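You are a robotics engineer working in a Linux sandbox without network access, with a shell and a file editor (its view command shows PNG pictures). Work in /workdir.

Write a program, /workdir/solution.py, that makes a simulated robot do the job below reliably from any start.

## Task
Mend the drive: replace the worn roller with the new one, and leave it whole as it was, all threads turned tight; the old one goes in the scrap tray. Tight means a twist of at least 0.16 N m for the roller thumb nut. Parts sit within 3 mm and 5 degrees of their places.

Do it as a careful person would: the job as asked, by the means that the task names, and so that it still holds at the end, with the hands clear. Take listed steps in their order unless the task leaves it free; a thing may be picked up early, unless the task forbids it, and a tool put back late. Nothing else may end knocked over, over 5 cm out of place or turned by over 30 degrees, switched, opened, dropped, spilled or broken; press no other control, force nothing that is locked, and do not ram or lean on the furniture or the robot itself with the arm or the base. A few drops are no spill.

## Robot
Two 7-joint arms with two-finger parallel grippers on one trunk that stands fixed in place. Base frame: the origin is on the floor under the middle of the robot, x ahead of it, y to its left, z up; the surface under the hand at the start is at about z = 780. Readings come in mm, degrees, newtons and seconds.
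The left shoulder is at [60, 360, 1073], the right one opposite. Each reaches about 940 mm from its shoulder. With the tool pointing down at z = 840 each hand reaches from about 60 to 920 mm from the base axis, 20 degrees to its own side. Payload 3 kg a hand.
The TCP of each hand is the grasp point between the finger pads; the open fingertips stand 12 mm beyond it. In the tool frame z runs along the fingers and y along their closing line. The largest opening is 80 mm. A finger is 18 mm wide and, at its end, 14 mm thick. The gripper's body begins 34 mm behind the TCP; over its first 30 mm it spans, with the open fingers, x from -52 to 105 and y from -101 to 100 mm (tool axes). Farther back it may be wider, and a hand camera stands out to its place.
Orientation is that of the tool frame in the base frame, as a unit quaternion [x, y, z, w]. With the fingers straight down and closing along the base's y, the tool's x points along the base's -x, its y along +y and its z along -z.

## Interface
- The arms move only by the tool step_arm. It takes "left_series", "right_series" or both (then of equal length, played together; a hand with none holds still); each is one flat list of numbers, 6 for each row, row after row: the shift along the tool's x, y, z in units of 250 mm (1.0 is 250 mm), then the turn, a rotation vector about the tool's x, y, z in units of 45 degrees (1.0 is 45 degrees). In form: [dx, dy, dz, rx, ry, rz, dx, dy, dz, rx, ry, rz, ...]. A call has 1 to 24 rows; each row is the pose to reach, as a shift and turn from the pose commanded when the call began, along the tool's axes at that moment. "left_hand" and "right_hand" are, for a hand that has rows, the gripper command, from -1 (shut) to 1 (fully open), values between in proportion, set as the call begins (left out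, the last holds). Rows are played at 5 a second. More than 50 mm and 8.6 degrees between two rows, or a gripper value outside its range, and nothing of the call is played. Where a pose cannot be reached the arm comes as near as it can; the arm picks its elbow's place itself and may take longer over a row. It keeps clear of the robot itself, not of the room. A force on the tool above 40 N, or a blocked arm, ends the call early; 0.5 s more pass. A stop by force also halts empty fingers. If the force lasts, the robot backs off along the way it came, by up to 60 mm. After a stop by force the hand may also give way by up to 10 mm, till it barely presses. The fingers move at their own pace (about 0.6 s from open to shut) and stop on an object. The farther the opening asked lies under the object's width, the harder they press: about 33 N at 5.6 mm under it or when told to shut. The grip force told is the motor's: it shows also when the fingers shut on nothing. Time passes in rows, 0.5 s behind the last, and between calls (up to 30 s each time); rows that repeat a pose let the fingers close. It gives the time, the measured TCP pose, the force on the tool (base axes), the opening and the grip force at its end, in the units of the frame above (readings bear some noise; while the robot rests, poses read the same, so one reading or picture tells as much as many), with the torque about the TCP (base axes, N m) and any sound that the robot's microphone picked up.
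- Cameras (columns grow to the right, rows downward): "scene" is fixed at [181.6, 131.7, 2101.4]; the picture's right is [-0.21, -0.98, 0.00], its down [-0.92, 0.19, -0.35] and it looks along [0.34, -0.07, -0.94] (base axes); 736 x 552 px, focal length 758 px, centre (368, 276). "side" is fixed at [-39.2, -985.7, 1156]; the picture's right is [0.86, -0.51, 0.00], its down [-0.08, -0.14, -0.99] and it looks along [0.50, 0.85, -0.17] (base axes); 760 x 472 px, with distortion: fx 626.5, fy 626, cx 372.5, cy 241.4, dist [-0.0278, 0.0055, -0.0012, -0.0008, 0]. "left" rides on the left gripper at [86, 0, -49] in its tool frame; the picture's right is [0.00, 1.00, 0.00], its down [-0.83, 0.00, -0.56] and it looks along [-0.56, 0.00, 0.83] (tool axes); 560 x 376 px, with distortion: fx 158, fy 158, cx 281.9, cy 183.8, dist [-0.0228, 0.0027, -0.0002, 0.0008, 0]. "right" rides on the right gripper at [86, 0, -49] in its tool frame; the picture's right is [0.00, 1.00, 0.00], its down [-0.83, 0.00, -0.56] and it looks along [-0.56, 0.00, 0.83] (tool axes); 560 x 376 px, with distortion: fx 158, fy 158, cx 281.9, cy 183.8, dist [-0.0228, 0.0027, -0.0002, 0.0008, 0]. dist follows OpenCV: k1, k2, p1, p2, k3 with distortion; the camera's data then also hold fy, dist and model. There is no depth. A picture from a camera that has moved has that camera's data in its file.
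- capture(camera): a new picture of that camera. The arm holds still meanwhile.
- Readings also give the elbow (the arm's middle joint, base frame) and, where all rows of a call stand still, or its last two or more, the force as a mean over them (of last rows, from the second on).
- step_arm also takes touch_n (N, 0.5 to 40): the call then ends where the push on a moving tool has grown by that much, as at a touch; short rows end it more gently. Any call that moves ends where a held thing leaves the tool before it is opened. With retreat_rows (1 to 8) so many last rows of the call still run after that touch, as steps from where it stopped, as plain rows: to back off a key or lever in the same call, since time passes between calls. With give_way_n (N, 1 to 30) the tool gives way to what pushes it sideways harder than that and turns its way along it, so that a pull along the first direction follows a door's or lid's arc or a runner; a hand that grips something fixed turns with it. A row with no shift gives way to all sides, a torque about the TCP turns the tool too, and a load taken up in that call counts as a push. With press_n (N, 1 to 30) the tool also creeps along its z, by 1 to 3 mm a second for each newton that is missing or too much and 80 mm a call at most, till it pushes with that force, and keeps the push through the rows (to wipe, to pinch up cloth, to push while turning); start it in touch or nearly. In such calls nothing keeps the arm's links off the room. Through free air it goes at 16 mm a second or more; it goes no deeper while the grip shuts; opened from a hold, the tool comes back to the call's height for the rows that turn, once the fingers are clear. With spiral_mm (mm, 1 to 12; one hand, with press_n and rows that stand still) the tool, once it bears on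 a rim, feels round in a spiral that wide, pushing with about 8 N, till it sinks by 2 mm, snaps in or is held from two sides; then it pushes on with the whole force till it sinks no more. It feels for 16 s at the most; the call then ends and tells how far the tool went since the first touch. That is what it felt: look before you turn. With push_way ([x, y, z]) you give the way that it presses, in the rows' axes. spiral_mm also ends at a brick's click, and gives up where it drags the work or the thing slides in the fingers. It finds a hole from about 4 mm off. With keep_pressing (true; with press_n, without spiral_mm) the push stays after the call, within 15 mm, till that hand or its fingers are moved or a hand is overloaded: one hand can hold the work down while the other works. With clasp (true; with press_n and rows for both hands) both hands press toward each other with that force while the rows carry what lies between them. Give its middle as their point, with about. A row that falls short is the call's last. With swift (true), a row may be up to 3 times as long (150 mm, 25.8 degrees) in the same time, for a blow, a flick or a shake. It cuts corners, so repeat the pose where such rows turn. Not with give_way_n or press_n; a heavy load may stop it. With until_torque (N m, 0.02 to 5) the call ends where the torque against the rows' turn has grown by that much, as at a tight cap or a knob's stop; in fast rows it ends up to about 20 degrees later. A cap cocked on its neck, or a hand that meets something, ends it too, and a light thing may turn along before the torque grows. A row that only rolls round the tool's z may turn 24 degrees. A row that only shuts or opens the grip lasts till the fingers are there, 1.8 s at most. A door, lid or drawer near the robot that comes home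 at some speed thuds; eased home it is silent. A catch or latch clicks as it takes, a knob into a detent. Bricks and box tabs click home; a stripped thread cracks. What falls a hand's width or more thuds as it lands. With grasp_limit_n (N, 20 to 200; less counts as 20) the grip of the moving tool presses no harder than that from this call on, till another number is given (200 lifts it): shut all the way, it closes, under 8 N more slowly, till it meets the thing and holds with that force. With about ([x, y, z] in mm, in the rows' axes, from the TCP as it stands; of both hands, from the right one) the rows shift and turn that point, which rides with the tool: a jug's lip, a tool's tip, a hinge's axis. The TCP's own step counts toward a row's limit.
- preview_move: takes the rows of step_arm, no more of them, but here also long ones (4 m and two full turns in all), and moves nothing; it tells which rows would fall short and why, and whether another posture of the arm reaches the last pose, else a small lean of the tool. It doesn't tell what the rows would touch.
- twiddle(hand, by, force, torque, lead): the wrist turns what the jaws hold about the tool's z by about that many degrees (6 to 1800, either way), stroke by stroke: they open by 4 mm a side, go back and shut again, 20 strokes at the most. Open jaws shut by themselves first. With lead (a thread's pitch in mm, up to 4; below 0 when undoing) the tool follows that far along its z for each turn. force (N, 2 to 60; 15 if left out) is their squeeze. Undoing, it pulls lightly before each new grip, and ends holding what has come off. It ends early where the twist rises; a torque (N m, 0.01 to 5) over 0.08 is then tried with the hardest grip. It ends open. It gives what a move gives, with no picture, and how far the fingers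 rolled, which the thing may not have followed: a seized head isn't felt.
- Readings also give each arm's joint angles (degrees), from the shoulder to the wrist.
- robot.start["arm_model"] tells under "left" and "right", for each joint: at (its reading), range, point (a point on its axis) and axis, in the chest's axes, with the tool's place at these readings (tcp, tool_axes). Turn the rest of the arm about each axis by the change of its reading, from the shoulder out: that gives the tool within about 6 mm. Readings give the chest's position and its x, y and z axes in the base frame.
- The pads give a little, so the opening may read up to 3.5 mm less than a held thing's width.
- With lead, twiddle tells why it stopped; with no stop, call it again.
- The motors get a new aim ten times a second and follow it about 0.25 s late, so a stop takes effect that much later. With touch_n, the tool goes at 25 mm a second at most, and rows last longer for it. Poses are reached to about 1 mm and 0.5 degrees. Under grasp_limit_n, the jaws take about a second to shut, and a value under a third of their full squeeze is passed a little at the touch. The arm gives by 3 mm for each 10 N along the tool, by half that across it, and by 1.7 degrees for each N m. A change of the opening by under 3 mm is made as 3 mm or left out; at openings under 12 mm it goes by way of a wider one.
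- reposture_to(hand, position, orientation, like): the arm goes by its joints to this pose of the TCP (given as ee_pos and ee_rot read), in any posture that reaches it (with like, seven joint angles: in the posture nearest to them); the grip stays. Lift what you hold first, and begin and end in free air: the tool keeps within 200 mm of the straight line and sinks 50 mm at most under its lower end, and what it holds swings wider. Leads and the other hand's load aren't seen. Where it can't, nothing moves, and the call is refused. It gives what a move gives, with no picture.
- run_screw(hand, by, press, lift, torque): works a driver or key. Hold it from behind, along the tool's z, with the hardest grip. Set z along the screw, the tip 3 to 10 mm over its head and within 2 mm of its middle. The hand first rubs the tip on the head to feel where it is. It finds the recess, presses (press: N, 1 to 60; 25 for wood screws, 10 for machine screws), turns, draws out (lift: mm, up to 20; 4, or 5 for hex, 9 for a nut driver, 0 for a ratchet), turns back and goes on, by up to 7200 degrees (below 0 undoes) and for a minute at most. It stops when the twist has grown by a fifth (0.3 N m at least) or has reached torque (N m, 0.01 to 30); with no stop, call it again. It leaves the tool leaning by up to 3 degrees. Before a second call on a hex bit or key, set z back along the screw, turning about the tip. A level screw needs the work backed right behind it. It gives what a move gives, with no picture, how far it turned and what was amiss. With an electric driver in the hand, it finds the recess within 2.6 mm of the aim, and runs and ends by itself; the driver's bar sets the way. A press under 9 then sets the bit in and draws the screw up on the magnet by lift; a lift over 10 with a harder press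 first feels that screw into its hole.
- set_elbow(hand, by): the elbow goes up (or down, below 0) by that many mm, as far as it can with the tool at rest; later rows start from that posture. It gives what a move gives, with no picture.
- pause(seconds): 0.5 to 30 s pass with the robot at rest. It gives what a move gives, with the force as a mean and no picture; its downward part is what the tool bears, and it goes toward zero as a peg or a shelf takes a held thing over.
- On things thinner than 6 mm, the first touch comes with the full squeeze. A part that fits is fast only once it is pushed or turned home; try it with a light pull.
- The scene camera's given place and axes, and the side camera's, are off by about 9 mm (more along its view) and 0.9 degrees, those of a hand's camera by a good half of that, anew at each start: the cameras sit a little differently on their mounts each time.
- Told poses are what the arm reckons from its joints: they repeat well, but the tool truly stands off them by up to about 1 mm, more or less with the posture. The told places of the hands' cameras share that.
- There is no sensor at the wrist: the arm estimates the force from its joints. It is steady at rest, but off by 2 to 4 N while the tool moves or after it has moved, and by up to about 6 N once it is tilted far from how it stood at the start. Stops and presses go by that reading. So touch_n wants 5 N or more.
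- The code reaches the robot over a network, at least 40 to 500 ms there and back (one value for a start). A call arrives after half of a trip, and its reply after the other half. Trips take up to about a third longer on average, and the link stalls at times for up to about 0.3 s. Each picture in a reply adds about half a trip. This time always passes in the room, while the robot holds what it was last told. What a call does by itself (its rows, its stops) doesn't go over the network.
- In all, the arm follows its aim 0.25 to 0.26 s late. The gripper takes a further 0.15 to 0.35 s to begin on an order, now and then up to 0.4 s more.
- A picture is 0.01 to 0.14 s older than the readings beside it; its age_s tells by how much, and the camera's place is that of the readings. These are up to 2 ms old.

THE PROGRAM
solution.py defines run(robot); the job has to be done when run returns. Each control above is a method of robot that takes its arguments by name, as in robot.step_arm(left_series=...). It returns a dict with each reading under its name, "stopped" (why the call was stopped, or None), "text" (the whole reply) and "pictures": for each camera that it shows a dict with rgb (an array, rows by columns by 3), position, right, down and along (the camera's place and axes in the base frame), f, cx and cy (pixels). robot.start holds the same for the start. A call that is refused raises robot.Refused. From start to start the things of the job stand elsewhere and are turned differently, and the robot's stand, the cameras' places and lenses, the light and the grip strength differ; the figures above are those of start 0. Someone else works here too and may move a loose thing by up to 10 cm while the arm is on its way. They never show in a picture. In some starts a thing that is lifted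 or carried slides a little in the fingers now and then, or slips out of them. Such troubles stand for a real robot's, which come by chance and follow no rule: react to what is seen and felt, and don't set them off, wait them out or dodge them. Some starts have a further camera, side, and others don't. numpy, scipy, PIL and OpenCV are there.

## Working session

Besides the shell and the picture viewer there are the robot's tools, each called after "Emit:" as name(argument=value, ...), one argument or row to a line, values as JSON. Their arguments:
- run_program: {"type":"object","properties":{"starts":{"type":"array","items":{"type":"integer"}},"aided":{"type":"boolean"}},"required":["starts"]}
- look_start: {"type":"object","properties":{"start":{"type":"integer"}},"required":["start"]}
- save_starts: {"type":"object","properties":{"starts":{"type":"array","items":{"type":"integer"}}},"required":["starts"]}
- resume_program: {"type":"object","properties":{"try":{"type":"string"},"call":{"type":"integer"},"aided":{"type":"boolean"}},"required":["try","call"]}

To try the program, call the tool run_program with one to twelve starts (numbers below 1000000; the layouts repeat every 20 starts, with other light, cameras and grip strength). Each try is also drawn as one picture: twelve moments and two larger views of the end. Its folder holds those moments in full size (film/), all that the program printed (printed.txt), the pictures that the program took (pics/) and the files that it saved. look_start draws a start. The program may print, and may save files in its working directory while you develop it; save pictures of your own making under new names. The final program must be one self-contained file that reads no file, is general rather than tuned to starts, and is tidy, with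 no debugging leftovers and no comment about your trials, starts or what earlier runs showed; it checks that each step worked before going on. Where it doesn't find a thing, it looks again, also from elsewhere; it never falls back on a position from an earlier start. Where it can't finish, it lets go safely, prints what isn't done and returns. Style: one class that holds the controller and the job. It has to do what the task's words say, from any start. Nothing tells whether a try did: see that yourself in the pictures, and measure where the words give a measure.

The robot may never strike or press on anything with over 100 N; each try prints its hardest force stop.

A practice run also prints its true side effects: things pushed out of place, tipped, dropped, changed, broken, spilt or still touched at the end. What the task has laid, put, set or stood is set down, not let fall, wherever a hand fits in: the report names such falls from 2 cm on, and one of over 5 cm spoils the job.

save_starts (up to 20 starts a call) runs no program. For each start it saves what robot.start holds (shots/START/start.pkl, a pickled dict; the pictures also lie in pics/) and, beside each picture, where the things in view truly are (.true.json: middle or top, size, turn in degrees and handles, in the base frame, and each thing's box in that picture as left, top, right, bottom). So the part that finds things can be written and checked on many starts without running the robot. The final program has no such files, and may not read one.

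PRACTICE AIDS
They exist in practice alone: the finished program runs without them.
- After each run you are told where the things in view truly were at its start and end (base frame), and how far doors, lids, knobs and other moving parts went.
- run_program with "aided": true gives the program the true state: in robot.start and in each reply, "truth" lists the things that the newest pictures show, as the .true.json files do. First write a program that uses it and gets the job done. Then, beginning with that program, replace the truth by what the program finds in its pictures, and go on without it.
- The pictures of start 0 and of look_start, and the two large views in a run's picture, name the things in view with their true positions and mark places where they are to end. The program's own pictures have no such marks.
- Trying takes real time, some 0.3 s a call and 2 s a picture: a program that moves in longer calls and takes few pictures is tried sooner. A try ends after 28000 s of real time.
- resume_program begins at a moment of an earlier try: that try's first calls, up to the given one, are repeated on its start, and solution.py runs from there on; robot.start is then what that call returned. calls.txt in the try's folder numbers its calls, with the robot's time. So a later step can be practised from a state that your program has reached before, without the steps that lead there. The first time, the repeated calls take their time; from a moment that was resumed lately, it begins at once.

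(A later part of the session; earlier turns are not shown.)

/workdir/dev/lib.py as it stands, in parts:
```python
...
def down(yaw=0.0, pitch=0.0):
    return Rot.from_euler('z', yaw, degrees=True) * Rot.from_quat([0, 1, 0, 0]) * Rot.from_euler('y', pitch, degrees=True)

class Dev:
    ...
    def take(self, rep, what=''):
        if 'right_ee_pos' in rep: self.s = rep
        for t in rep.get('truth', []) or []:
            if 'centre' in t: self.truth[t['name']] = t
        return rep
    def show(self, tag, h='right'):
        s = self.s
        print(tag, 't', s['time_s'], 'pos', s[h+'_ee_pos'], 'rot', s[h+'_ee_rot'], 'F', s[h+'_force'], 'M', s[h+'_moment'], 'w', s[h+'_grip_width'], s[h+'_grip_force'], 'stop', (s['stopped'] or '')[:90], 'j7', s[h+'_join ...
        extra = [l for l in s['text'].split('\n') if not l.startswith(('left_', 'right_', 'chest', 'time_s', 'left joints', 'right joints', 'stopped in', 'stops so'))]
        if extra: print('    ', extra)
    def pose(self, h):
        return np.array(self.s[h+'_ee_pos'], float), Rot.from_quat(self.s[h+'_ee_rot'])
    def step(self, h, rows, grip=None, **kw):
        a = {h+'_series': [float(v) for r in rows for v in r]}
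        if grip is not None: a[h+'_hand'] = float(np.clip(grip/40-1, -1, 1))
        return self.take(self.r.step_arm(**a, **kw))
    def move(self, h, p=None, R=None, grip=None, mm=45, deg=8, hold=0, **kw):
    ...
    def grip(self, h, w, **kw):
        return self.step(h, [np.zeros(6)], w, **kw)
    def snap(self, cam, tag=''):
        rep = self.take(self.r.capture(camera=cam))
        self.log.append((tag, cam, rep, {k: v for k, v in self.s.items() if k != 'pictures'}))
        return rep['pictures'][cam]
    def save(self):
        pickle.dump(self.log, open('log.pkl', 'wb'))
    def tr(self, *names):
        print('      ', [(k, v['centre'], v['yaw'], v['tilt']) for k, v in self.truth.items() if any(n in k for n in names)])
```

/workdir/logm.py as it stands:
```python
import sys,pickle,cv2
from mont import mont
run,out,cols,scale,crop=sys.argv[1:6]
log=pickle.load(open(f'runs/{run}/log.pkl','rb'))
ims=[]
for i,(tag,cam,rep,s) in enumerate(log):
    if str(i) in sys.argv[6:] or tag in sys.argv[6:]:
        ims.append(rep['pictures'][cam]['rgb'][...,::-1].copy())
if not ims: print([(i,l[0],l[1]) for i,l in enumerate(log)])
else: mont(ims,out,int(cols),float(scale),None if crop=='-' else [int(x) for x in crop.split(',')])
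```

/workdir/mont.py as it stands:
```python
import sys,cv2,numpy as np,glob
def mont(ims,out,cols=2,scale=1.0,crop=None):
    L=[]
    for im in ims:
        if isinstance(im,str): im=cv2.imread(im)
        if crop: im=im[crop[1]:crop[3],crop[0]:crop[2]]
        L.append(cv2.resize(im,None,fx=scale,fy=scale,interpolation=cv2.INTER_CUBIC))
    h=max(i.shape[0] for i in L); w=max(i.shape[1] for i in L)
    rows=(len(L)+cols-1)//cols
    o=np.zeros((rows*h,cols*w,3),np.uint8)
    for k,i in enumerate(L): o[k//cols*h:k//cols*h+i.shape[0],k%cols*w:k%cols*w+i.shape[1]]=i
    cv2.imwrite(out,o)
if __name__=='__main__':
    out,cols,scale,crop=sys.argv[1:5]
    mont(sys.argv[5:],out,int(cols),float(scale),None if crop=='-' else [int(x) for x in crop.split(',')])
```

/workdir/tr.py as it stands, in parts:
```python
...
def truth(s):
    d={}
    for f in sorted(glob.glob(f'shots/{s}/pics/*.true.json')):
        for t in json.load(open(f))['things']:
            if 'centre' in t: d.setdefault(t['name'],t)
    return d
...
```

```bash
cd /workdir; cat > dev/e4.py <<'E'
def run(robot):
    d = Dev(robot); h='right'
    c = np.array([701., -50, 0]); P = lambda x, y, z: c+[x, y, z]
    def fine(p, R):
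        for i in range(4):
            d.move(h, p, R)
            e = d.pose(h)[0]-p
            print('   err', e.round(1))
            if np.abs(e).max() < .35: break
    def put(x, y, z, yaw, w, tag):
        d.move(h, P(x, y, 900), down(yaw)); d.move(h, P(x, y, z+8), down(yaw))
        d.move(h, P(x, y, z-6), down(yaw), touch_n=5, mm=2); d.show('touch '+tag)
        d.grip(h, w); d.move(h, P(x, y, 840), down(yaw)); d.snap(h, 'put '+tag); d.move(h, P(x, y, 910), down(yaw)); d.tr(tag)
    def get(x, y, z, yaw, w, tag):
        d.move(h, P(x, y, 910), down(yaw), grip=w); d.snap(h, 'above '+tag)
        d.move(h, P(x, y, z+20), down(yaw)); d.move(h, P(x, y, z), down(yaw), touch_n=8); d.show('at '+tag); d.snap(h, 'at '+tag)
        d.grip(h, 0, grasp_limit_n=30); d.show('grip '+tag); d.snap(h, 'grip '+tag)
        d.move(h, P(x, y, 900), down(yaw), mm=5, touch_n=15); d.show('lift '+tag); d.snap(h, 'lift '+tag); d.tr(tag)
    def fit(z, yaw, w, tag):
        d.move(h, P(0, 0, 900), down(yaw)); fine(P(0, 0, 892), down(yaw)); d.snap(h, 'over '+tag); d.tr(tag)
        d.move(h, P(0, 0, z-4), down(yaw), touch_n=6, mm=3); d.show('touch '+tag); d.snap(h, 'in '+tag); d.tr(tag)
        if w:
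            d.grip(h, w); d.move(h, P(0, 0, 900), down(yaw)); d.snap(h, 'done '+tag); d.tr(tag)
    get(0, 0, 845, 0, 46, 'worn')
    put(-11, 185, 799, 0, 50, 'worn')
    d.move(h, P(0, 0, 900), down(0)); d.snap(h, 'bare')
    d.move(h, P(0, 0, 880), down(0)); d.snap(h, 'bare')
    d.move(h, P(0, 0, 900), down(90)); d.snap(h, 'bare')
    get(-56, -179, 795, 0, 56, 'new')
    fit(845, 0, 46, 'new')
    get(51, -231, 793, 0, 40, 'spacer')
    fit(857, 0, 40, 'spacer')
    get(-1, -320, 793, 90, 46, 'keeper')
    fit(865, 90, 46, 'keeper')
    get(49, -170, 796, 0, 50, 'nut')
    fit(876, 0, 0, 'nut')
    d.save()
E
cat dev/lib.py dev/e4.py > solution.py
```

```text
(no output)
```

Emit:
resume_program(
  try="005_start1",
  call=65,
  aided=true,
)

```text
start 1: the program ran to its end; ended at 396 s after 98 calls; force stops 2, the hardest at 40 N; side effects: none; picture: runs/006_start1/film.png
truly, at the start (base frame, mm): new roller middle [645.0, -229.0, 787.0], turned 134.0 degrees; roller spacer middle [701.0, -50.0, 848.0], turned -90.0 degrees; roller keeper middle [701.0, -50.0, 856.0], turned -90.0 degrees; roller thumb nut middle [701.0, -50.0, 869.0], turned -90.0 degrees; worn roller middle [701.0, -50.0, 837.0], turned -90.0 degrees; scrap tray top [690.0, 135.0, 784.0], turned -90.0 degrees; scrap tray middle [690.0, 135.0, 793.0], turned -90.0 degrees; cross screwdriver middle [680.0, 335.0, 795.0], turned -77.0 degrees
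truly, at the end (base frame, mm): new roller middle [645.0, -225.0, 787.0], turned 134.0 degrees; roller spacer middle [690.0, 135.0, 802.0], turned -90.0 degrees; roller keeper middle [699.0, -277.0, 784.0], turned -80.0 degrees; roller thumb nut middle [752.0, -209.0, 788.0], turned -100.0 degrees; worn roller middle [690.0, 135.0, 791.0], turned -90.0 degrees; scrap tray top [690.0, 135.0, 784.0], turned -90.0 degrees; scrap tray middle [690.0, 135.0, 793.0], turned -90.0 degrees; insulating tape middle [874.0, 183.0, 789.0], turned -111.0 degrees; hook-up wire middle [928.0, -264.0, 781.0]; drive leaflet middle [1060.0, 6.0, 913.0], turned -81.0 degrees; cross screwdriver middle [680.0, 335.0, 795.0], turned -77.0 degrees
truly, parts that move: circuit breaker lever turns from 0 (shut) to 50 (open) degrees: -0 at the start, -0 to -0 on the way, -0 at the end
   err [ 0.1  0.2 -0.2]
       [('roller spacer', [690.0, 135.0, 802.0], -90.0, 0)]
touch spacer t 353.2 pos [700.8, -49.9, 886.3] rot [0.001, 1.0, 0.0, 0.0] F [0.1, 0.0, 0.0] M [-0.09, -0.01, 0.03] w 0.0 17.4 stop stopped in row 4 (right hand): the force on the tool changed by as much as was asked; the  j7 27.9
       [('roller spacer', [690.0, 135.0, 802.0], -90.0, 0)]
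       [('roller spacer', [690.0, 135.0, 802.0], -90.0, 0)]
at keeper t 361.0 pos [699.5, -370.1, 793.1] rot [0.708, -0.706, 0.001, 0.002] F [0.1, -0.4, 0.2] M [-0.14, -0.02, 0.11] w 45.9 0.5 stop  j7 -82.1
grip keeper t 363.3 pos [699.1, -370.6, 793.0] rot [-0.706, 0.708, -0.001, -0.001] F [-0.1, -0.1, -0.6] M [-0.19, 0.04, 0.01] w 0.0 24.7 stop  j7 -81.9
lift keeper t 368.4 pos [700.2, -369.7, 900.1] rot [-0.706, 0.708, -0.001, -0.001] F [0.3, 0.0, -1.6] M [-0.12, -0.03, -0.21] w 0.0 24.3 stop  j7 -84.1
       [('roller keeper', [699.0, -277.0, 784.0], -80.0, 0)]
   err [ 0.5  0.5 -0.5]
   err [ 0.1 -0.4  0. ]
   err [ 0.2 -0.4 -0.1]
   err [-0.6  1.  -0.5]
       [('roller keeper', [699.0, -277.0, 784.0], -80.0, 0)]
touch keeper t 375.4 pos [700.9, -49.6, 886.2] rot [0.709, -0.705, -0.001, -0.002] F [-0.9, 0.8, -0.3] M [-0.13, -0.05, 0.1] w 0.0 24.8 stop stopped in row 5 (right hand): the force on the tool changed by as much as was asked; the  j7 -56.2
       [('roller keeper', [699.0, -277.0, 784.0], -80.0, 0)]
       [('roller keeper', [699.0, -277.0, 784.0], -80.0, 0)]
at nut t 383.3 pos [750.0, -219.1, 809.8] rot [-0.002, 1.0, 0.001, 0.0] F [-0.7, 1.3, 2.3] M [-0.14, 0.03, -0.03] w 49.7 0.2 stop stopped in row 1 (right hand): the force on the tool changed by as much as was asked; the  j7 11.8
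grip nut t 385.8 pos [750.2, -219.9, 810.2] rot [-0.001, 1.0, 0.002, 0.001] F [0.7, -0.2, -0.4] M [-0.08, 0.07, -0.12] w 0.0 0.5 stop  j7 11.7
lift nut t 390.1 pos [750.4, -219.6, 899.6] rot [-0.001, 1.0, -0.002, 0.0] F [-0.5, 0.3, -0.6] M [-0.23, -0.01, -0.17] w 0.0 0.1 stop  j7 12.0
       [('roller thumb nut', [752.0, -209.0, 788.0], -100.0, 0)]
   err [0.5 0.3 0.7]
   err [ 0.6 -0.1 -0.5]
   err [-0.7  0.3 -0.3]
   err [0.4 0.1 0.8]
       [('roller thumb nut', [752.0, -209.0, 788.0], -100.0, 0)]
touch nut t 396.3 pos [701.2, -49.9, 886.1] rot [0.0, 1.0, -0.002, -0.001] F [-0.4, -0.2, -1.3] M [-0.26, -0.07, -0.02] w 0.0 0.1 stop stopped in row 5 (right hand): the force on the tool changed by as much as was asked; the  j7 27.4
       [('roller thumb nut', [752.0, -209.0, 788.0], -100.0, 0)]
```

```bash
cd /workdir; cut -c1-190 runs/006_start1/printed.txt
```

```text
at worn t 298.1 pos [700.8, -50.3, 845.1] rot [-0.004, 1.0, 0.001, -0.001] F [-1.3, -0.8, -1.5] M [0.01, -0.15, 0.22] w 45.9 0.1 stop  j7 26.8
grip worn t 300.1 pos [700.8, -50.3, 845.2] rot [-0.003, 1.0, 0.001, -0.001] F [-1.2, -1.4, -1.9] M [0.04, -0.16, 0.2] w 39.7 25.3 stop  j7 26.8
lift worn t 303.0 pos [700.9, -49.4, 899.7] rot [0.002, 1.0, 0.001, -0.001] F [-1.0, -1.0, -2.2] M [0.0, -0.06, -0.17] w 39.7 26.5 stop  j7 27.2
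       [('worn roller', [701.0, -50.0, 892.0], -91.0, 0)]
touch worn t 308.0 pos [689.7, 135.7, 799.2] rot [-0.002, 1.0, 0.001, 0.001] F [0.1, -1.2, 1.7] M [0.1, 0.09, -0.06] w 39.7 25.8 stop stopped in row 7 (right hand): the force on the tool cha
       [('worn roller', [690.0, 135.0, 791.0], -90.0, 0)]
at new t 322.3 pos [645.6, -228.4, 795.4] rot [-0.003, 1.0, 0.0, -0.002] F [-1.0, -0.4, 0.2] M [-0.11, -0.02, -0.07] w 55.6 0.1 stop  j7 14.0
grip new t 324.6 pos [645.3, -228.7, 795.4] rot [-0.003, 1.0, -0.001, 0.003] F [-1.0, -0.5, 0.7] M [-0.07, -0.11, -0.05] w 39.7 25.4 stop  j7 14.2
lift new t 326.9 pos [645.1, -229.2, 838.3] rot [0.0, 1.0, -0.001, 0.001] F [0.1, -0.9, -1.1] M [0.08, 0.06, -0.34] w 28.1 0.0 stop stopped in row 9 (right hand): the held thing left the too
       [('new roller', [645.0, -225.0, 787.0], 134.0, 0)]
   err [-0.2  0.6  0.2]
   err [ 0.4 -0.1 -0.8]
   err [ 0.6 -0.2  0.3]
   err [-0.6  0.1  0.3]
       [('new roller', [645.0, -225.0, 787.0], 134.0, 0)]
touch new t 333.5 pos [700.6, -50.1, 886.4] rot [0.001, 1.0, 0.0, 0.002] F [0.3, -1.2, -2.8] M [0.12, 0.18, -0.13] w 0.0 12.2 stop stopped in row 5 (right hand): the force on the tool change
       [('new roller', [645.0, -225.0, 787.0], 134.0, 0)]
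       [('new roller', [645.0, -225.0, 787.0], 134.0, 0)]
at spacer t 340.3 pos [751.3, -280.9, 793.4] rot [-0.004, 1.0, 0.002, 0.0] F [0.0, 0.5, 0.1] M [-0.17, 0.01, 0.03] w 39.4 0.1 stop  j7 6.7
grip spacer t 342.4 pos [751.2, -281.1, 793.4] rot [-0.004, 1.0, 0.001, 0.0] F [0.1, 0.1, -0.1] M [-0.15, 0.05, 0.02] w 0.0 17.1 stop  j7 6.7
lift spacer t 347.4 pos [752.3, -281.3, 899.6] rot [0.001, 1.0, 0.001, 0.0] F [-0.2, -0.1, -0.3] M [-0.2, 0.09, -0.17] w 0.0 17.2 stop  j7 7.1
       [('roller spacer', [690.0, 135.0, 802.0], -90.0, 0)]
   err [-0.1  0.6  0.3]
   err [-0.3 -0.6 -0.2]
   err [ 0.1  0.2 -0.2]
       [('roller spacer', [690.0, 135.0, 802.0], -90.0, 0)]
touch spacer t 353.2 pos [700.8, -49.9, 886.3] rot [0.001, 1.0, 0.0, 0.0] F [0.1, 0.0, 0.0] M [-0.09, -0.01, 0.03] w 0.0 17.4 stop stopped in row 4 (right hand): the force on the tool change
       [('roller spacer', [690.0, 135.0, 802.0], -90.0, 0)]
       [('roller spacer', [690.0, 135.0, 802.0], -90.0, 0)]
at keeper t 361.0 pos [699.5, -370.1, 793.1] rot [0.708, -0.706, 0.001, 0.002] F [0.1, -0.4, 0.2] M [-0.14, -0.02, 0.11] w 45.9 0.5 stop  j7 -82.1
grip keeper t 363.3 pos [699.1, -370.6, 793.0] rot [-0.706, 0.708, -0.001, -0.001] F [-0.1, -0.1, -0.6] M [-0.19, 0.04, 0.01] w 0.0 24.7 stop  j7 -81.9
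lift keeper t 368.4 pos [700.2, -369.7, 900.1] rot [-0.706, 0.708, -0.001, -0.001] F [0.3, 0.0, -1.6] M [-0.12, -0.03, -0.21] w 0.0 24.3 stop  j7 -84.1
       [('roller keeper', [699.0, -277.0, 784.0], -80.0, 0)]
   err [ 0.5  0.5 -0.5]
   err [ 0.1 -0.4  0. ]
   err [ 0.2 -0.4 -0.1]
   err [-0.6  1.  -0.5]
       [('roller keeper', [699.0, -277.0, 784.0], -80.0, 0)]
touch keeper t 375.4 pos [700.9, -49.6, 886.2] rot [0.709, -0.705, -0.001, -0.002] F [-0.9, 0.8, -0.3] M [-0.13, -0.05, 0.1] w 0.0 24.8 stop stopped in row 5 (right hand): the force on the t
       [('roller keeper', [699.0, -277.0, 784.0], -80.0, 0)]
       [('roller keeper', [699.0, -277.0, 784.0], -80.0, 0)]
at nut t 383.3 pos [750.0, -219.1, 809.8] rot [-0.002, 1.0, 0.001, 0.0] F [-0.7, 1.3, 2.3] M [-0.14, 0.03, -0.03] w 49.7 0.2 stop stopped in row 1 (right hand): the force on the tool changed
grip nut t 385.8 pos [750.2, -219.9, 810.2] rot [-0.001, 1.0, 0.002, 0.001] F [0.7, -0.2, -0.4] M [-0.08, 0.07, -0.12] w 0.0 0.5 stop  j7 11.7
lift nut t 390.1 pos [750.4, -219.6, 899.6] rot [-0.001, 1.0, -0.002, 0.0] F [-0.5, 0.3, -0.6] M [-0.23, -0.01, -0.17] w 0.0 0.1 stop  j7 12.0
       [('roller thumb nut', [752.0, -209.0, 788.0], -100.0, 0)]
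   err [0.5 0.3 0.7]
   err [ 0.6 -0.1 -0.5]
   err [-0.7  0.3 -0.3]
   err [0.4 0.1 0.8]
       [('roller thumb nut', [752.0, -209.0, 788.0], -100.0, 0)]
touch nut t 396.3 pos [701.2, -49.9, 886.1] rot [0.0, 1.0, -0.002, -0.001] F [-0.4, -0.2, -1.3] M [-0.26, -0.07, -0.02] w 0.0 0.1 stop stopped in row 5 (right hand): the force on the tool ch
       [('roller thumb nut', [752.0, -209.0, 788.0], -100.0, 0)]
```

View /workdir/runs/006_start1/film.png

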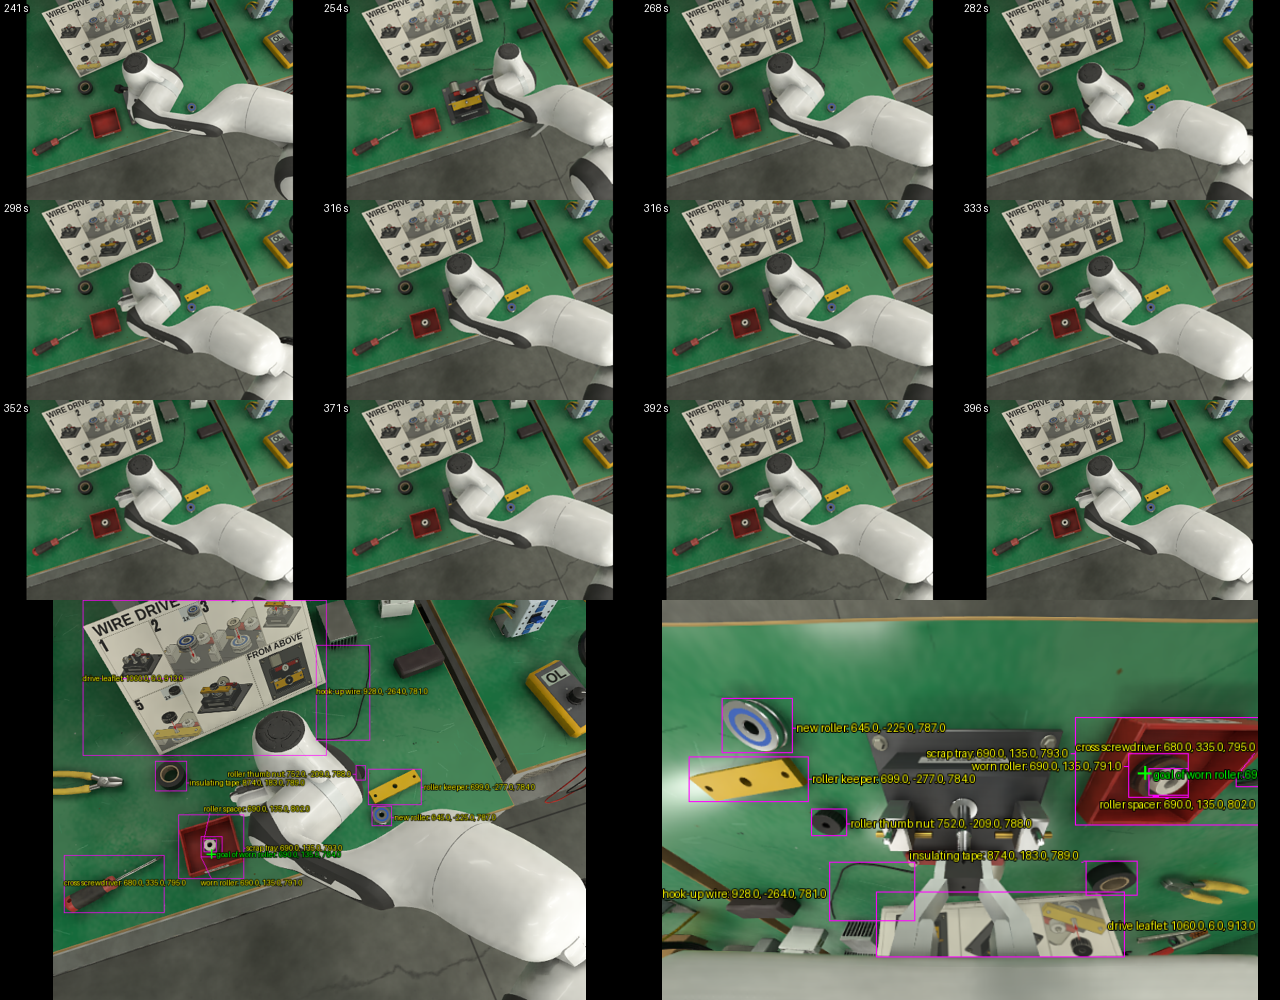

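```bash
cd /workdir; ls runs/006_start1/pics | tr '\n' ' ' | cut -c1-600; python3 logm.py 006_start1 v/a.png 3 2 150,100,420,300 'above worn' 'lift worn' 'grip new' 'lift new' 'bare' 'at nut' 'at keeper'
```

```text
081_right.json 081_right.png 085_right.json 085_right.png 087_right.json 087_right.png 089_right.json 089_right.png 095_right.json 095_right.png 098_right.json 098_right.png 100_right.json 100_right.png 103_right.json 103_right.png 105_right.json 105_right.png 108_right.json 108_right.png 110_right.json 110_right.png 112_right.json 112_right.png 118_right.json 118_right.png 121_right.json 121_right.png 124_right.json 124_right.png 126_right.json 126_right.png 129_right.json 129_right.png 131_right.json 131_right.png 133_right.json 133_right.png 139_right.json 139_right.png 141_right.json 141_r
```

View /workdir/v/a.png

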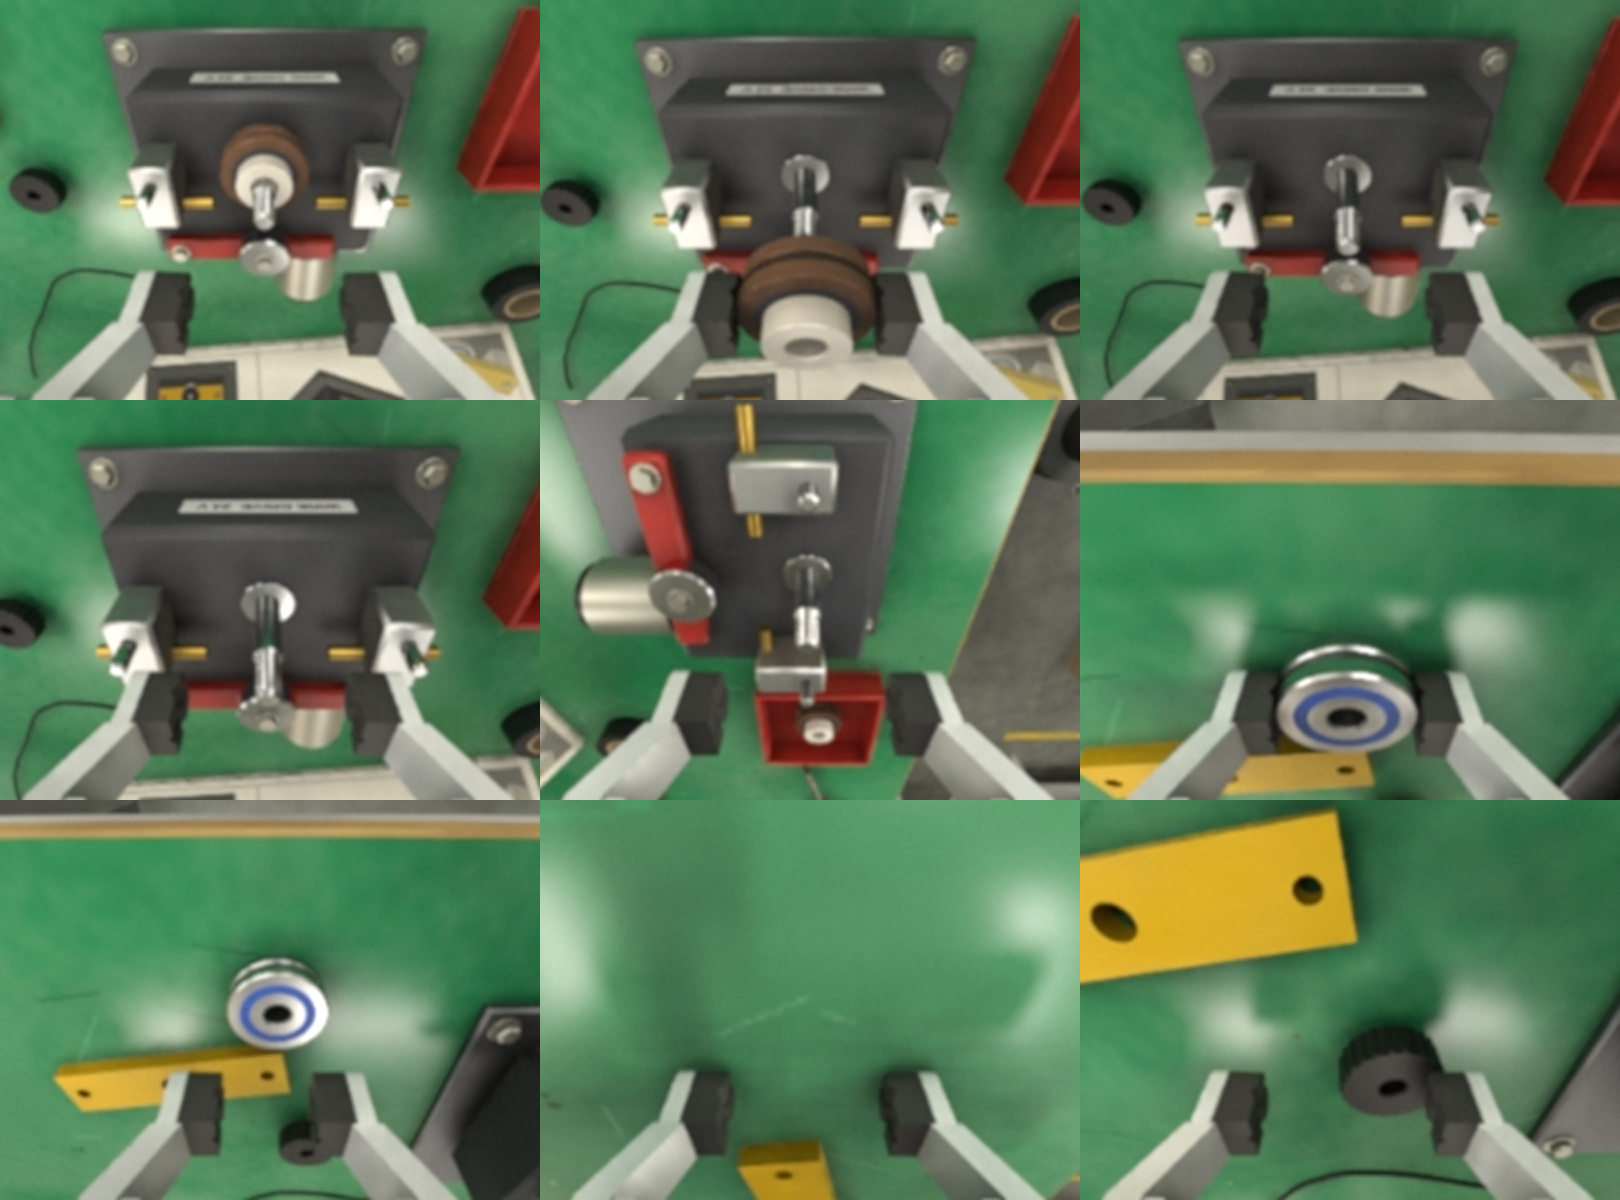

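```bash
cd /workdir; cat > dev/e5.py <<'E'
def run(robot):
    d = Dev(robot); h='right'
    c = np.array([701., -50, 0]); P = lambda x, y, z: c+[x, y, z]
    def fine(p, R):
        for i in range(4):
            d.move(h, p, R)
            e = d.pose(h)[0]-p
            if np.abs(e).max() < .4: break
        print('   err', i, e.round(1))
    def get(name, dz, yaw0, w):
        for k in range(4):
            d.move(h, [*d.pose(h)[0][:2], 900], grip=w)
            d.move(h, P(0, -200, 920), down(0)); d.snap(h, 'look'); t = d.truth[name]; d.tr(name)
            yaw = (t['yaw'] % 180) if 'keeper' in name else 0
            p = np.array(t['centre'])+[0, 0, dz]
            d.move(h, p+[0, 0, 40], down(yaw)); d.snap(h, 'above'); d.move(h, p, down(yaw), touch_n=8); d.show('at'); fine(p, down(yaw))
            d.grip(h, 0, grasp_limit_n=200); d.show('grip'); d.snap(h, 'grip')
            d.move(h, [p[0], p[1], 905]); d.show('lift'); d.snap(h, 'lift'); d.tr(name)
            if d.s['right_grip_width'] < 20 or d.s['stopped']: continue
            d.move(h, P(0, 0, 905), down(yaw0)); d.show('carried'); d.snap(h, 'carried'); d.tr(name)
            if d.s['right_grip_width'] < 20 or d.s['stopped']: continue
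            return
    d.move(h, P(0, 0, 920), down(0))
    for v in [[0,0,0]]*2+[[.3,0,0]]*6+[[-.3,0,0]]*6+[[0,.3,0]]*4+[[0,0,1]]*6:
        d.step(h, [np.r_[np.array(v)/250, 0, 0, 0]]); print(v, d.s['right_ee_pos'], d.s['right_ee_rot'], d.s['right_force'])
    get('roller keeper', 9, 90, 46)
    fine(P(0, 0, 892), down(90)); d.snap(h, 'over')
    d.move(h, P(0, 0, 858), down(90), touch_n=6, mm=3); d.show('touch'); d.snap(h, 'in'); d.tr('keeper')
    d.grip(h, 46); d.move(h, P(0, 0, 900), down(90)); d.snap(h, 'done'); d.tr('keeper')
    get('roller thumb nut', 7, 0, 50)
    fine(P(0, 0, 897), down(0)); d.snap(h, 'over')
    d.move(h, P(0, 0, 875), down(0), touch_n=6, mm=3); d.show('touch'); d.snap(h, 'in'); d.tr('nut')
    for i in range(5):
        d.take(robot.twiddle(hand=h, by=360 if i == 0 else 1080, force=20, lead=1.25, torque=0.25)); d.show('tw'); d.snap(h, 'tw'); d.tr('nut')
        if d.s['stopped']: break
    d.save()
E
cat dev/lib.py dev/e5.py > solution.py
```

```text
(no output)
```

Emit:
resume_program(
  try="005_start1",
  call=65,
  aided=true,
)

```text
start 1: the program ran to its end; ended at 530 s after 75 calls; force stops 0; side effects: none; picture: runs/007_start1/film.png
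truly, at the start (base frame, mm): new roller middle [645.0, -229.0, 787.0], turned 134.0 degrees; roller spacer middle [701.0, -50.0, 848.0], turned -90.0 degrees; roller keeper middle [701.0, -50.0, 856.0], turned -90.0 degrees; roller thumb nut middle [701.0, -50.0, 869.0], turned -90.0 degrees; worn roller middle [701.0, -50.0, 837.0], turned -90.0 degrees; scrap tray top [690.0, 135.0, 784.0], turned -90.0 degrees; scrap tray middle [690.0, 135.0, 793.0], turned -90.0 degrees; cross screwdriver middle [680.0, 335.0, 795.0], turned -77.0 degrees
truly, at the end (base frame, mm): new roller middle [645.0, -229.0, 787.0], turned 134.0 degrees; roller spacer middle [701.0, -50.0, 848.0], turned -90.0 degrees; roller keeper middle [701.0, -50.0, 856.0], turned -90.0 degrees; roller thumb nut middle [701.0, -50.0, 869.0], turned -99.0 degrees; worn roller middle [701.0, -50.0, 837.0], turned -90.0 degrees; scrap tray top [690.0, 135.0, 784.0], turned -90.0 degrees; scrap tray middle [690.0, 135.0, 793.0], turned -90.0 degrees; insulating tape middle [874.0, 183.0, 789.0], turned -111.0 degrees; hook-up wire middle [928.0, -264.0, 781.0]; drive leaflet middle [1060.0, 6.0, 913.0], turned -81.0 degrees; cross screwdriver middle [680.0, 335.0, 795.0], turned -77.0 degrees
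.2] rot [-0.706, 0.708, 0.0, 0.001] F [0.5, -1.6, -2.0] M [0.08, 0.09, -0.14] w 29.2 43.2 stop  j7 -56.0
       [('roller keeper', [701.0, -51.0, 895.0], -90.0, 0)]
   err 1 [-0.1 -0.2  0. ]
touch t 334.6 pos [701.5, -49.8, 866.5] rot [0.708, -0.706, -0.001, 0.002] F [-1.0, -1.5, -0.8] M [0.07, 0.05, -0.08] w 29.2 42.9 stop stopped in row 11 (right hand): the force on the tool changed by as much as was asked; the j7 -55.8
       [('roller keeper', [702.0, -50.0, 856.0], -90.0, 0)]
       [('roller keeper', [701.0, -50.0, 856.0], -90.0, 0)]
       [('roller thumb nut', [751.0, -205.0, 788.0], -98.0, 0)]
at t 344.8 pos [751.7, -205.2, 795.1] rot [0.002, 1.0, 0.003, -0.003] F [0.8, -2.1, 0.3] M [0.15, 0.1, -0.02] w 50.2 0.1 stop  j7 13.4
   err 3 [ 0.2 -0.5  0.9]
grip t 349.6 pos [750.7, -205.2, 795.8] rot [-0.002, 1.0, 0.001, -0.001] F [0.1, -4.9, 2.8] M [0.44, 0.05, -0.27] w 30.8 43.4 stop  j7 13.3
lift t 350.9 pos [749.7, -201.8, 902.4] rot [-0.004, 1.0, -0.008, -0.002] F [0.8, -1.2, -1.9] M [0.03, 0.22, 0.03] w 30.8 42.7 stop  j7 13.8
       [('roller thumb nut', [750.0, -202.0, 896.0], -98.0, 1)]
carried t 352.4 pos [701.7, -50.2, 904.9] rot [0.0, 1.0, 0.002, -0.001] F [0.0, 1.1, 0.3] M [-0.11, 0.04, -0.23] w 30.8 42.9 stop  j7 27.2
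       [('roller thumb nut', [702.0, -50.0, 898.0], -98.0, 0)]
   err 3 [ 1.1 -0.4 -0.3]
touch t 357.8 pos [700.8, -49.8, 883.5] rot [-0.001, 1.0, 0.002, -0.002] F [-0.9, 0.3, 0.3] M [-0.09, -0.21, -0.06] w 30.8 42.8 stop stopped in row 7 (right hand): the force on the tool changed by as much as was asked; the  j7 27.2
       [('roller thumb nut', [701.0, -50.0, 876.0], -99.0, 0)]
tw t 388.1 pos [700.9, -49.9, 882.3] rot [0.003, 1.0, -0.001, -0.001] F [-0.7, -1.3, -0.6] M [0.04, -0.19, -0.1] w 48.1 0.1 stop  j7 27.7
     ['fingers rolled: 360.0', 'strokes: 4']
       [('roller thumb nut', [701.0, -50.0, 875.0], -100.0, 0)]
tw t 455.9 pos [700.8, -50.2, 878.4] rot [0.71, 0.704, 0.005, -0.004] F [-1.0, -0.3, -0.4] M [-0.24, -0.06, -0.14] w 48.1 0.0 stop  j7 109.8
     ['fingers rolled: 990.0', 'strokes: 7']
       [('roller thumb nut', [701.0, -50.0, 872.0], -12.0, 0)]
tw t 530.0 pos [700.9, -50.2, 875.5] rot [-0.541, 0.841, 0.003, -0.001] F [-0.1, 0.7, -1.2] M [-0.16, -0.04, -0.17] w 48.1 0.0 stop the twist at the wrist rose to the torque asked for j7 -33.0
     ['fingers rolled: 800.0', 'strokes: 7', 'stopped: the twist at the wrist rose to the torque asked for']
       [('roller thumb nut', [701.0, -50.0, 869.0], -99.0, 0)]
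```

```bash
cd /workdir; head -26 runs/007_start1/printed.txt | cut -c1-190
```

```text
[0, 0, 0] [702.3, -49.6, 920.6] [0.002, 1.0, 0.002, 0.0] [-1.9, 0.6, -0.8]
[0, 0, 0] [702.3, -49.6, 920.6] [0.002, 1.0, 0.002, 0.0] [-2.1, 0.6, -1.1]
[0.3, 0, 0] [702.3, -49.6, 920.6] [0.002, 1.0, 0.002, 0.0] [-1.8, 0.5, -1.0]
[0.3, 0, 0] [702.3, -49.6, 920.6] [0.002, 1.0, 0.002, 0.0] [-2.0, 0.5, -0.8]
[0.3, 0, 0] [701.0, -49.5, 920.5] [0.001, 1.0, 0.002, 0.0] [-1.7, 0.5, -1.1]
[0.3, 0, 0] [701.0, -49.6, 920.5] [0.002, 1.0, 0.002, 0.0] [-1.7, 0.4, -1.2]
[0.3, 0, 0] [701.0, -49.6, 920.5] [0.002, 1.0, 0.002, 0.0] [-1.7, 0.3, -1.3]
[0.3, 0, 0] [700.4, -49.0, 920.8] [0.001, 1.0, 0.002, 0.0] [-1.1, 0.0, -1.4]
[-0.3, 0, 0] [700.4, -49.1, 920.8] [0.002, 1.0, 0.002, 0.0] [-1.4, -0.2, -1.3]
[-0.3, 0, 0] [701.2, -49.6, 920.5] [0.002, 1.0, 0.002, 0.0] [-1.2, -0.1, -1.7]
[-0.3, 0, 0] [701.2, -49.5, 920.5] [0.002, 1.0, 0.002, 0.0] [-1.1, -0.1, -1.4]
[-0.3, 0, 0] [701.2, -49.5, 920.5] [0.002, 1.0, 0.002, 0.0] [-1.2, -0.2, -1.5]
[-0.3, 0, 0] [701.7, -49.6, 920.6] [0.002, 1.0, 0.002, 0.0] [-1.4, 0.1, -1.1]
[-0.3, 0, 0] [701.6, -49.4, 920.7] [0.002, 1.0, 0.002, 0.0] [-1.6, 0.2, -1.3]
[0, 0.3, 0] [701.6, -49.4, 920.7] [0.002, 1.0, 0.002, 0.0] [-1.5, -0.1, -1.4]
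[0, 0.3, 0] [702.1, -48.5, 921.0] [0.002, 1.0, 0.002, 0.0] [-1.4, 0.3, -1.2]
[0, 0.3, 0] [702.0, -49.1, 920.9] [0.002, 1.0, 0.002, 0.0] [-1.3, 0.1, -1.2]
[0, 0.3, 0] [702.1, -47.9, 921.2] [0.001, 1.0, 0.002, 0.0] [-1.5, -0.1, -1.3]
[0, 0, 1] [702.2, -48.0, 920.0] [0.002, 1.0, 0.002, 0.0] [-1.5, -0.4, -1.4]
[0, 0, 1] [702.2, -47.9, 918.8] [0.002, 1.0, 0.002, 0.0] [-1.5, -0.5, -1.4]
[0, 0, 1] [701.9, -47.9, 917.9] [0.002, 1.0, 0.002, 0.0] [-0.9, -0.4, -0.9]
[0, 0, 1] [702.1, -48.0, 916.8] [0.002, 1.0, 0.002, 0.0] [-1.0, -0.4, -0.8]
[0, 0, 1] [702.1, -47.6, 915.7] [0.002, 1.0, 0.002, 0.0] [-0.8, 0.0, -0.1]
[0, 0, 1] [702.1, -47.9, 914.6] [0.002, 1.0, 0.002, 0.0] [-0.6, 0.2, -0.2]
       [('roller keeper', [699.0, -277.0, 784.0], -80.0, 0)]
at t 322.9 pos [698.8, -277.1, 793.4] rot [0.765, -0.644, 0.0, -0.001] F [-0.6, -0.3, 1.8] M [-0.14, -0.09, -0.01] w 45.9 0.1 stop  j7 -82.0
```

```bash
cd /workdir; cat > dev/e6.py <<'E'
def run(robot):
    d = Dev(robot); h='right'
    c = np.array(d.truth['roller thumb nut']['centre'])
    d.move('left', [500, 400, 1100])
    d.move(h, [c[0], c[1], 920], down(0), grip=46)
    d.move(h, [c[0], c[1], 875], down(0)); d.move(h, [c[0], c[1], 875], down(0))
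    d.grip(h, 0, grasp_limit_n=200); d.show('gripped')
    def turn(a, n):
        for i in range(n):
            r = np.r_[0, 0, 0, 0, 0, a/45]
            d.step(h, [r, r, r, r])
            R = d.pose(h)[1]; yaw = (R*down(0).inv()).as_rotvec(degrees=True)[2]
            if i % 2 == 1: d.snap(h)
            print(a, 'yaw %.1f' % yaw, 'Mz', d.s['right_moment'][2], d.truth['roller thumb nut']['yaw'] if i % 2 else '', d.s['stopped'], [l for l in d.s['text'].split('\n') if 'sound' in l or 'crack' in l])
    turn(-4, 10); turn(4, 12); turn(6, 20)
E
cat dev/lib.py dev/e6.py > solution.py
```

```text
(no output)
```

Emit:
run_program(
  starts=[2],
  aided=true,
)

```text
start 2: the program ran to its end; ended at 89 s after 68 calls; force stops 0; side effects: drive nut is still touched; picture: runs/008_start2/film.png
truly, at the start (base frame, mm): new roller middle [655.0, -232.0, 787.0], turned -54.0 degrees; roller keeper middle [601.0, -100.0, 856.0], turned -90.0 degrees; roller thumb nut middle [601.0, -100.0, 869.0], turned -90.0 degrees; worn roller middle [601.0, -100.0, 837.0], turned -90.0 degrees; scrap tray top [590.0, 85.0, 784.0], turned -90.0 degrees; scrap tray middle [590.0, 85.0, 793.0], turned -90.0 degrees; cross screwdriver middle [580.0, 285.0, 795.0], turned -77.0 degrees; insulating tape middle [774.0, 133.0, 789.0], turned -111.0 degrees
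truly, at the end (base frame, mm): new roller middle [655.0, -232.0, 787.0], turned -54.0 degrees; roller keeper middle [601.0, -100.0, 856.0], turned -90.0 degrees; roller thumb nut middle [601.0, -100.0, 869.0], turned -90.0 degrees; worn roller middle [601.0, -100.0, 837.0], turned -90.0 degrees; scrap tray top [590.0, 85.0, 784.0], turned -90.0 degrees; scrap tray middle [590.0, 85.0, 793.0], turned -90.0 degrees; insulating tape middle [774.0, 133.0, 789.0], turned -111.0 degrees; hook-up wire middle [828.0, -313.0, 781.0]; cross screwdriver middle [580.0, 285.0, 795.0], turned -77.0 degrees; drive leaflet middle [957.0, -61.0, 913.0], turned -92.0 degrees; pliers middle [809.0, 321.0, 788.0], turned -108.0 degrees
gripped t 8.7 pos [601.0, -100.8, 874.8] rot [-0.002, 1.0, -0.002, -0.002] F [0.1, -0.6, -0.4] M [-0.27, -0.22, -0.02] w 31.2 38.9 stop  j7 31.1
-4 yaw 3.3 Mz -0.23  None []
-4 yaw 7.5 Mz -0.26 -83.0 None []
-4 yaw 11.5 Mz -0.18  None []
-4 yaw 15.7 Mz -0.12 -75.0 None []
-4 yaw 19.7 Mz -0.08  None []
-4 yaw 23.9 Mz -0.01 -66.0 None []
-4 yaw 27.8 Mz -0.04  None []
-4 yaw 31.9 Mz 0.0 -58.0 None []
-4 yaw 35.9 Mz 0.05  None []
-4 yaw 39.9 Mz -0.07 -50.0 None []
4 yaw 36.3 Mz -0.02  None []
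4 yaw 32.2 Mz -0.04 -58.0 None []
4 yaw 28.2 Mz -0.12  None []
4 yaw 24.4 Mz -0.01 -66.0 None []
4 yaw 20.2 Mz 0.21  None []
4 yaw 16.4 Mz 0.16 -74.0 None []
4 yaw 12.5 Mz 0.18  None []
4 yaw 8.8 Mz 0.26 -81.0 None []
4 yaw 4.7 Mz 0.2  None []
4 yaw 0.6 Mz 0.21 -89.0 None []
4 yaw -3.6 Mz 0.18  None []
4 yaw -7.7 Mz 0.12 -90.0 None []
6 yaw -13.1 Mz 0.2  None []
6 yaw -19.3 Mz 0.37 -90.0 None []
6 yaw -25.2 Mz 0.26  None []
6 yaw -31.3 Mz 0.22 -90.0 None []
6 yaw -36.8 Mz 0.55  None []
6 yaw -42.9 Mz 0.38 -90.0 None []
6 yaw -49.3 Mz 0.23  None []
6 yaw -55.4 Mz 0.25 -90.0 None []
6 yaw -60.8 Mz 0.52  None []
6 yaw -67.2 Mz 0.39 -90.0 None []
6 yaw -73.5 Mz 0.31  None []
6 yaw -79.0 Mz 0.53 -90.0 None []
6 yaw -85.1 Mz 0.43  None []
6 yaw -91.5 Mz 0.19 -90.0 None []
6 yaw -97.7 Mz -0.04  None []
6 yaw -103.2 Mz 0.25 -90.0 None []
6 yaw -109.1 Mz 0.35  None []
6 yaw -115.5 Mz 0.16 -90.0 None []
6 yaw -121.4 Mz 0.11  None []
6 yaw -127.1 Mz 0.32 -90.0 None []
```

```bash
cd /workdir; python3 - <<'E'
import pickle,cv2,numpy as np
from mont import mont
ims=[]
for s in range(20):
    st=pickle.load(open(f'shots/{s}/start.pkl','rb'))
    ims.append(st['pictures']['right']['rgb'][20:320,150:550,::-1].copy())
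mont(ims,'v/a.png',4,1)
E
```

```text
(no output)
```

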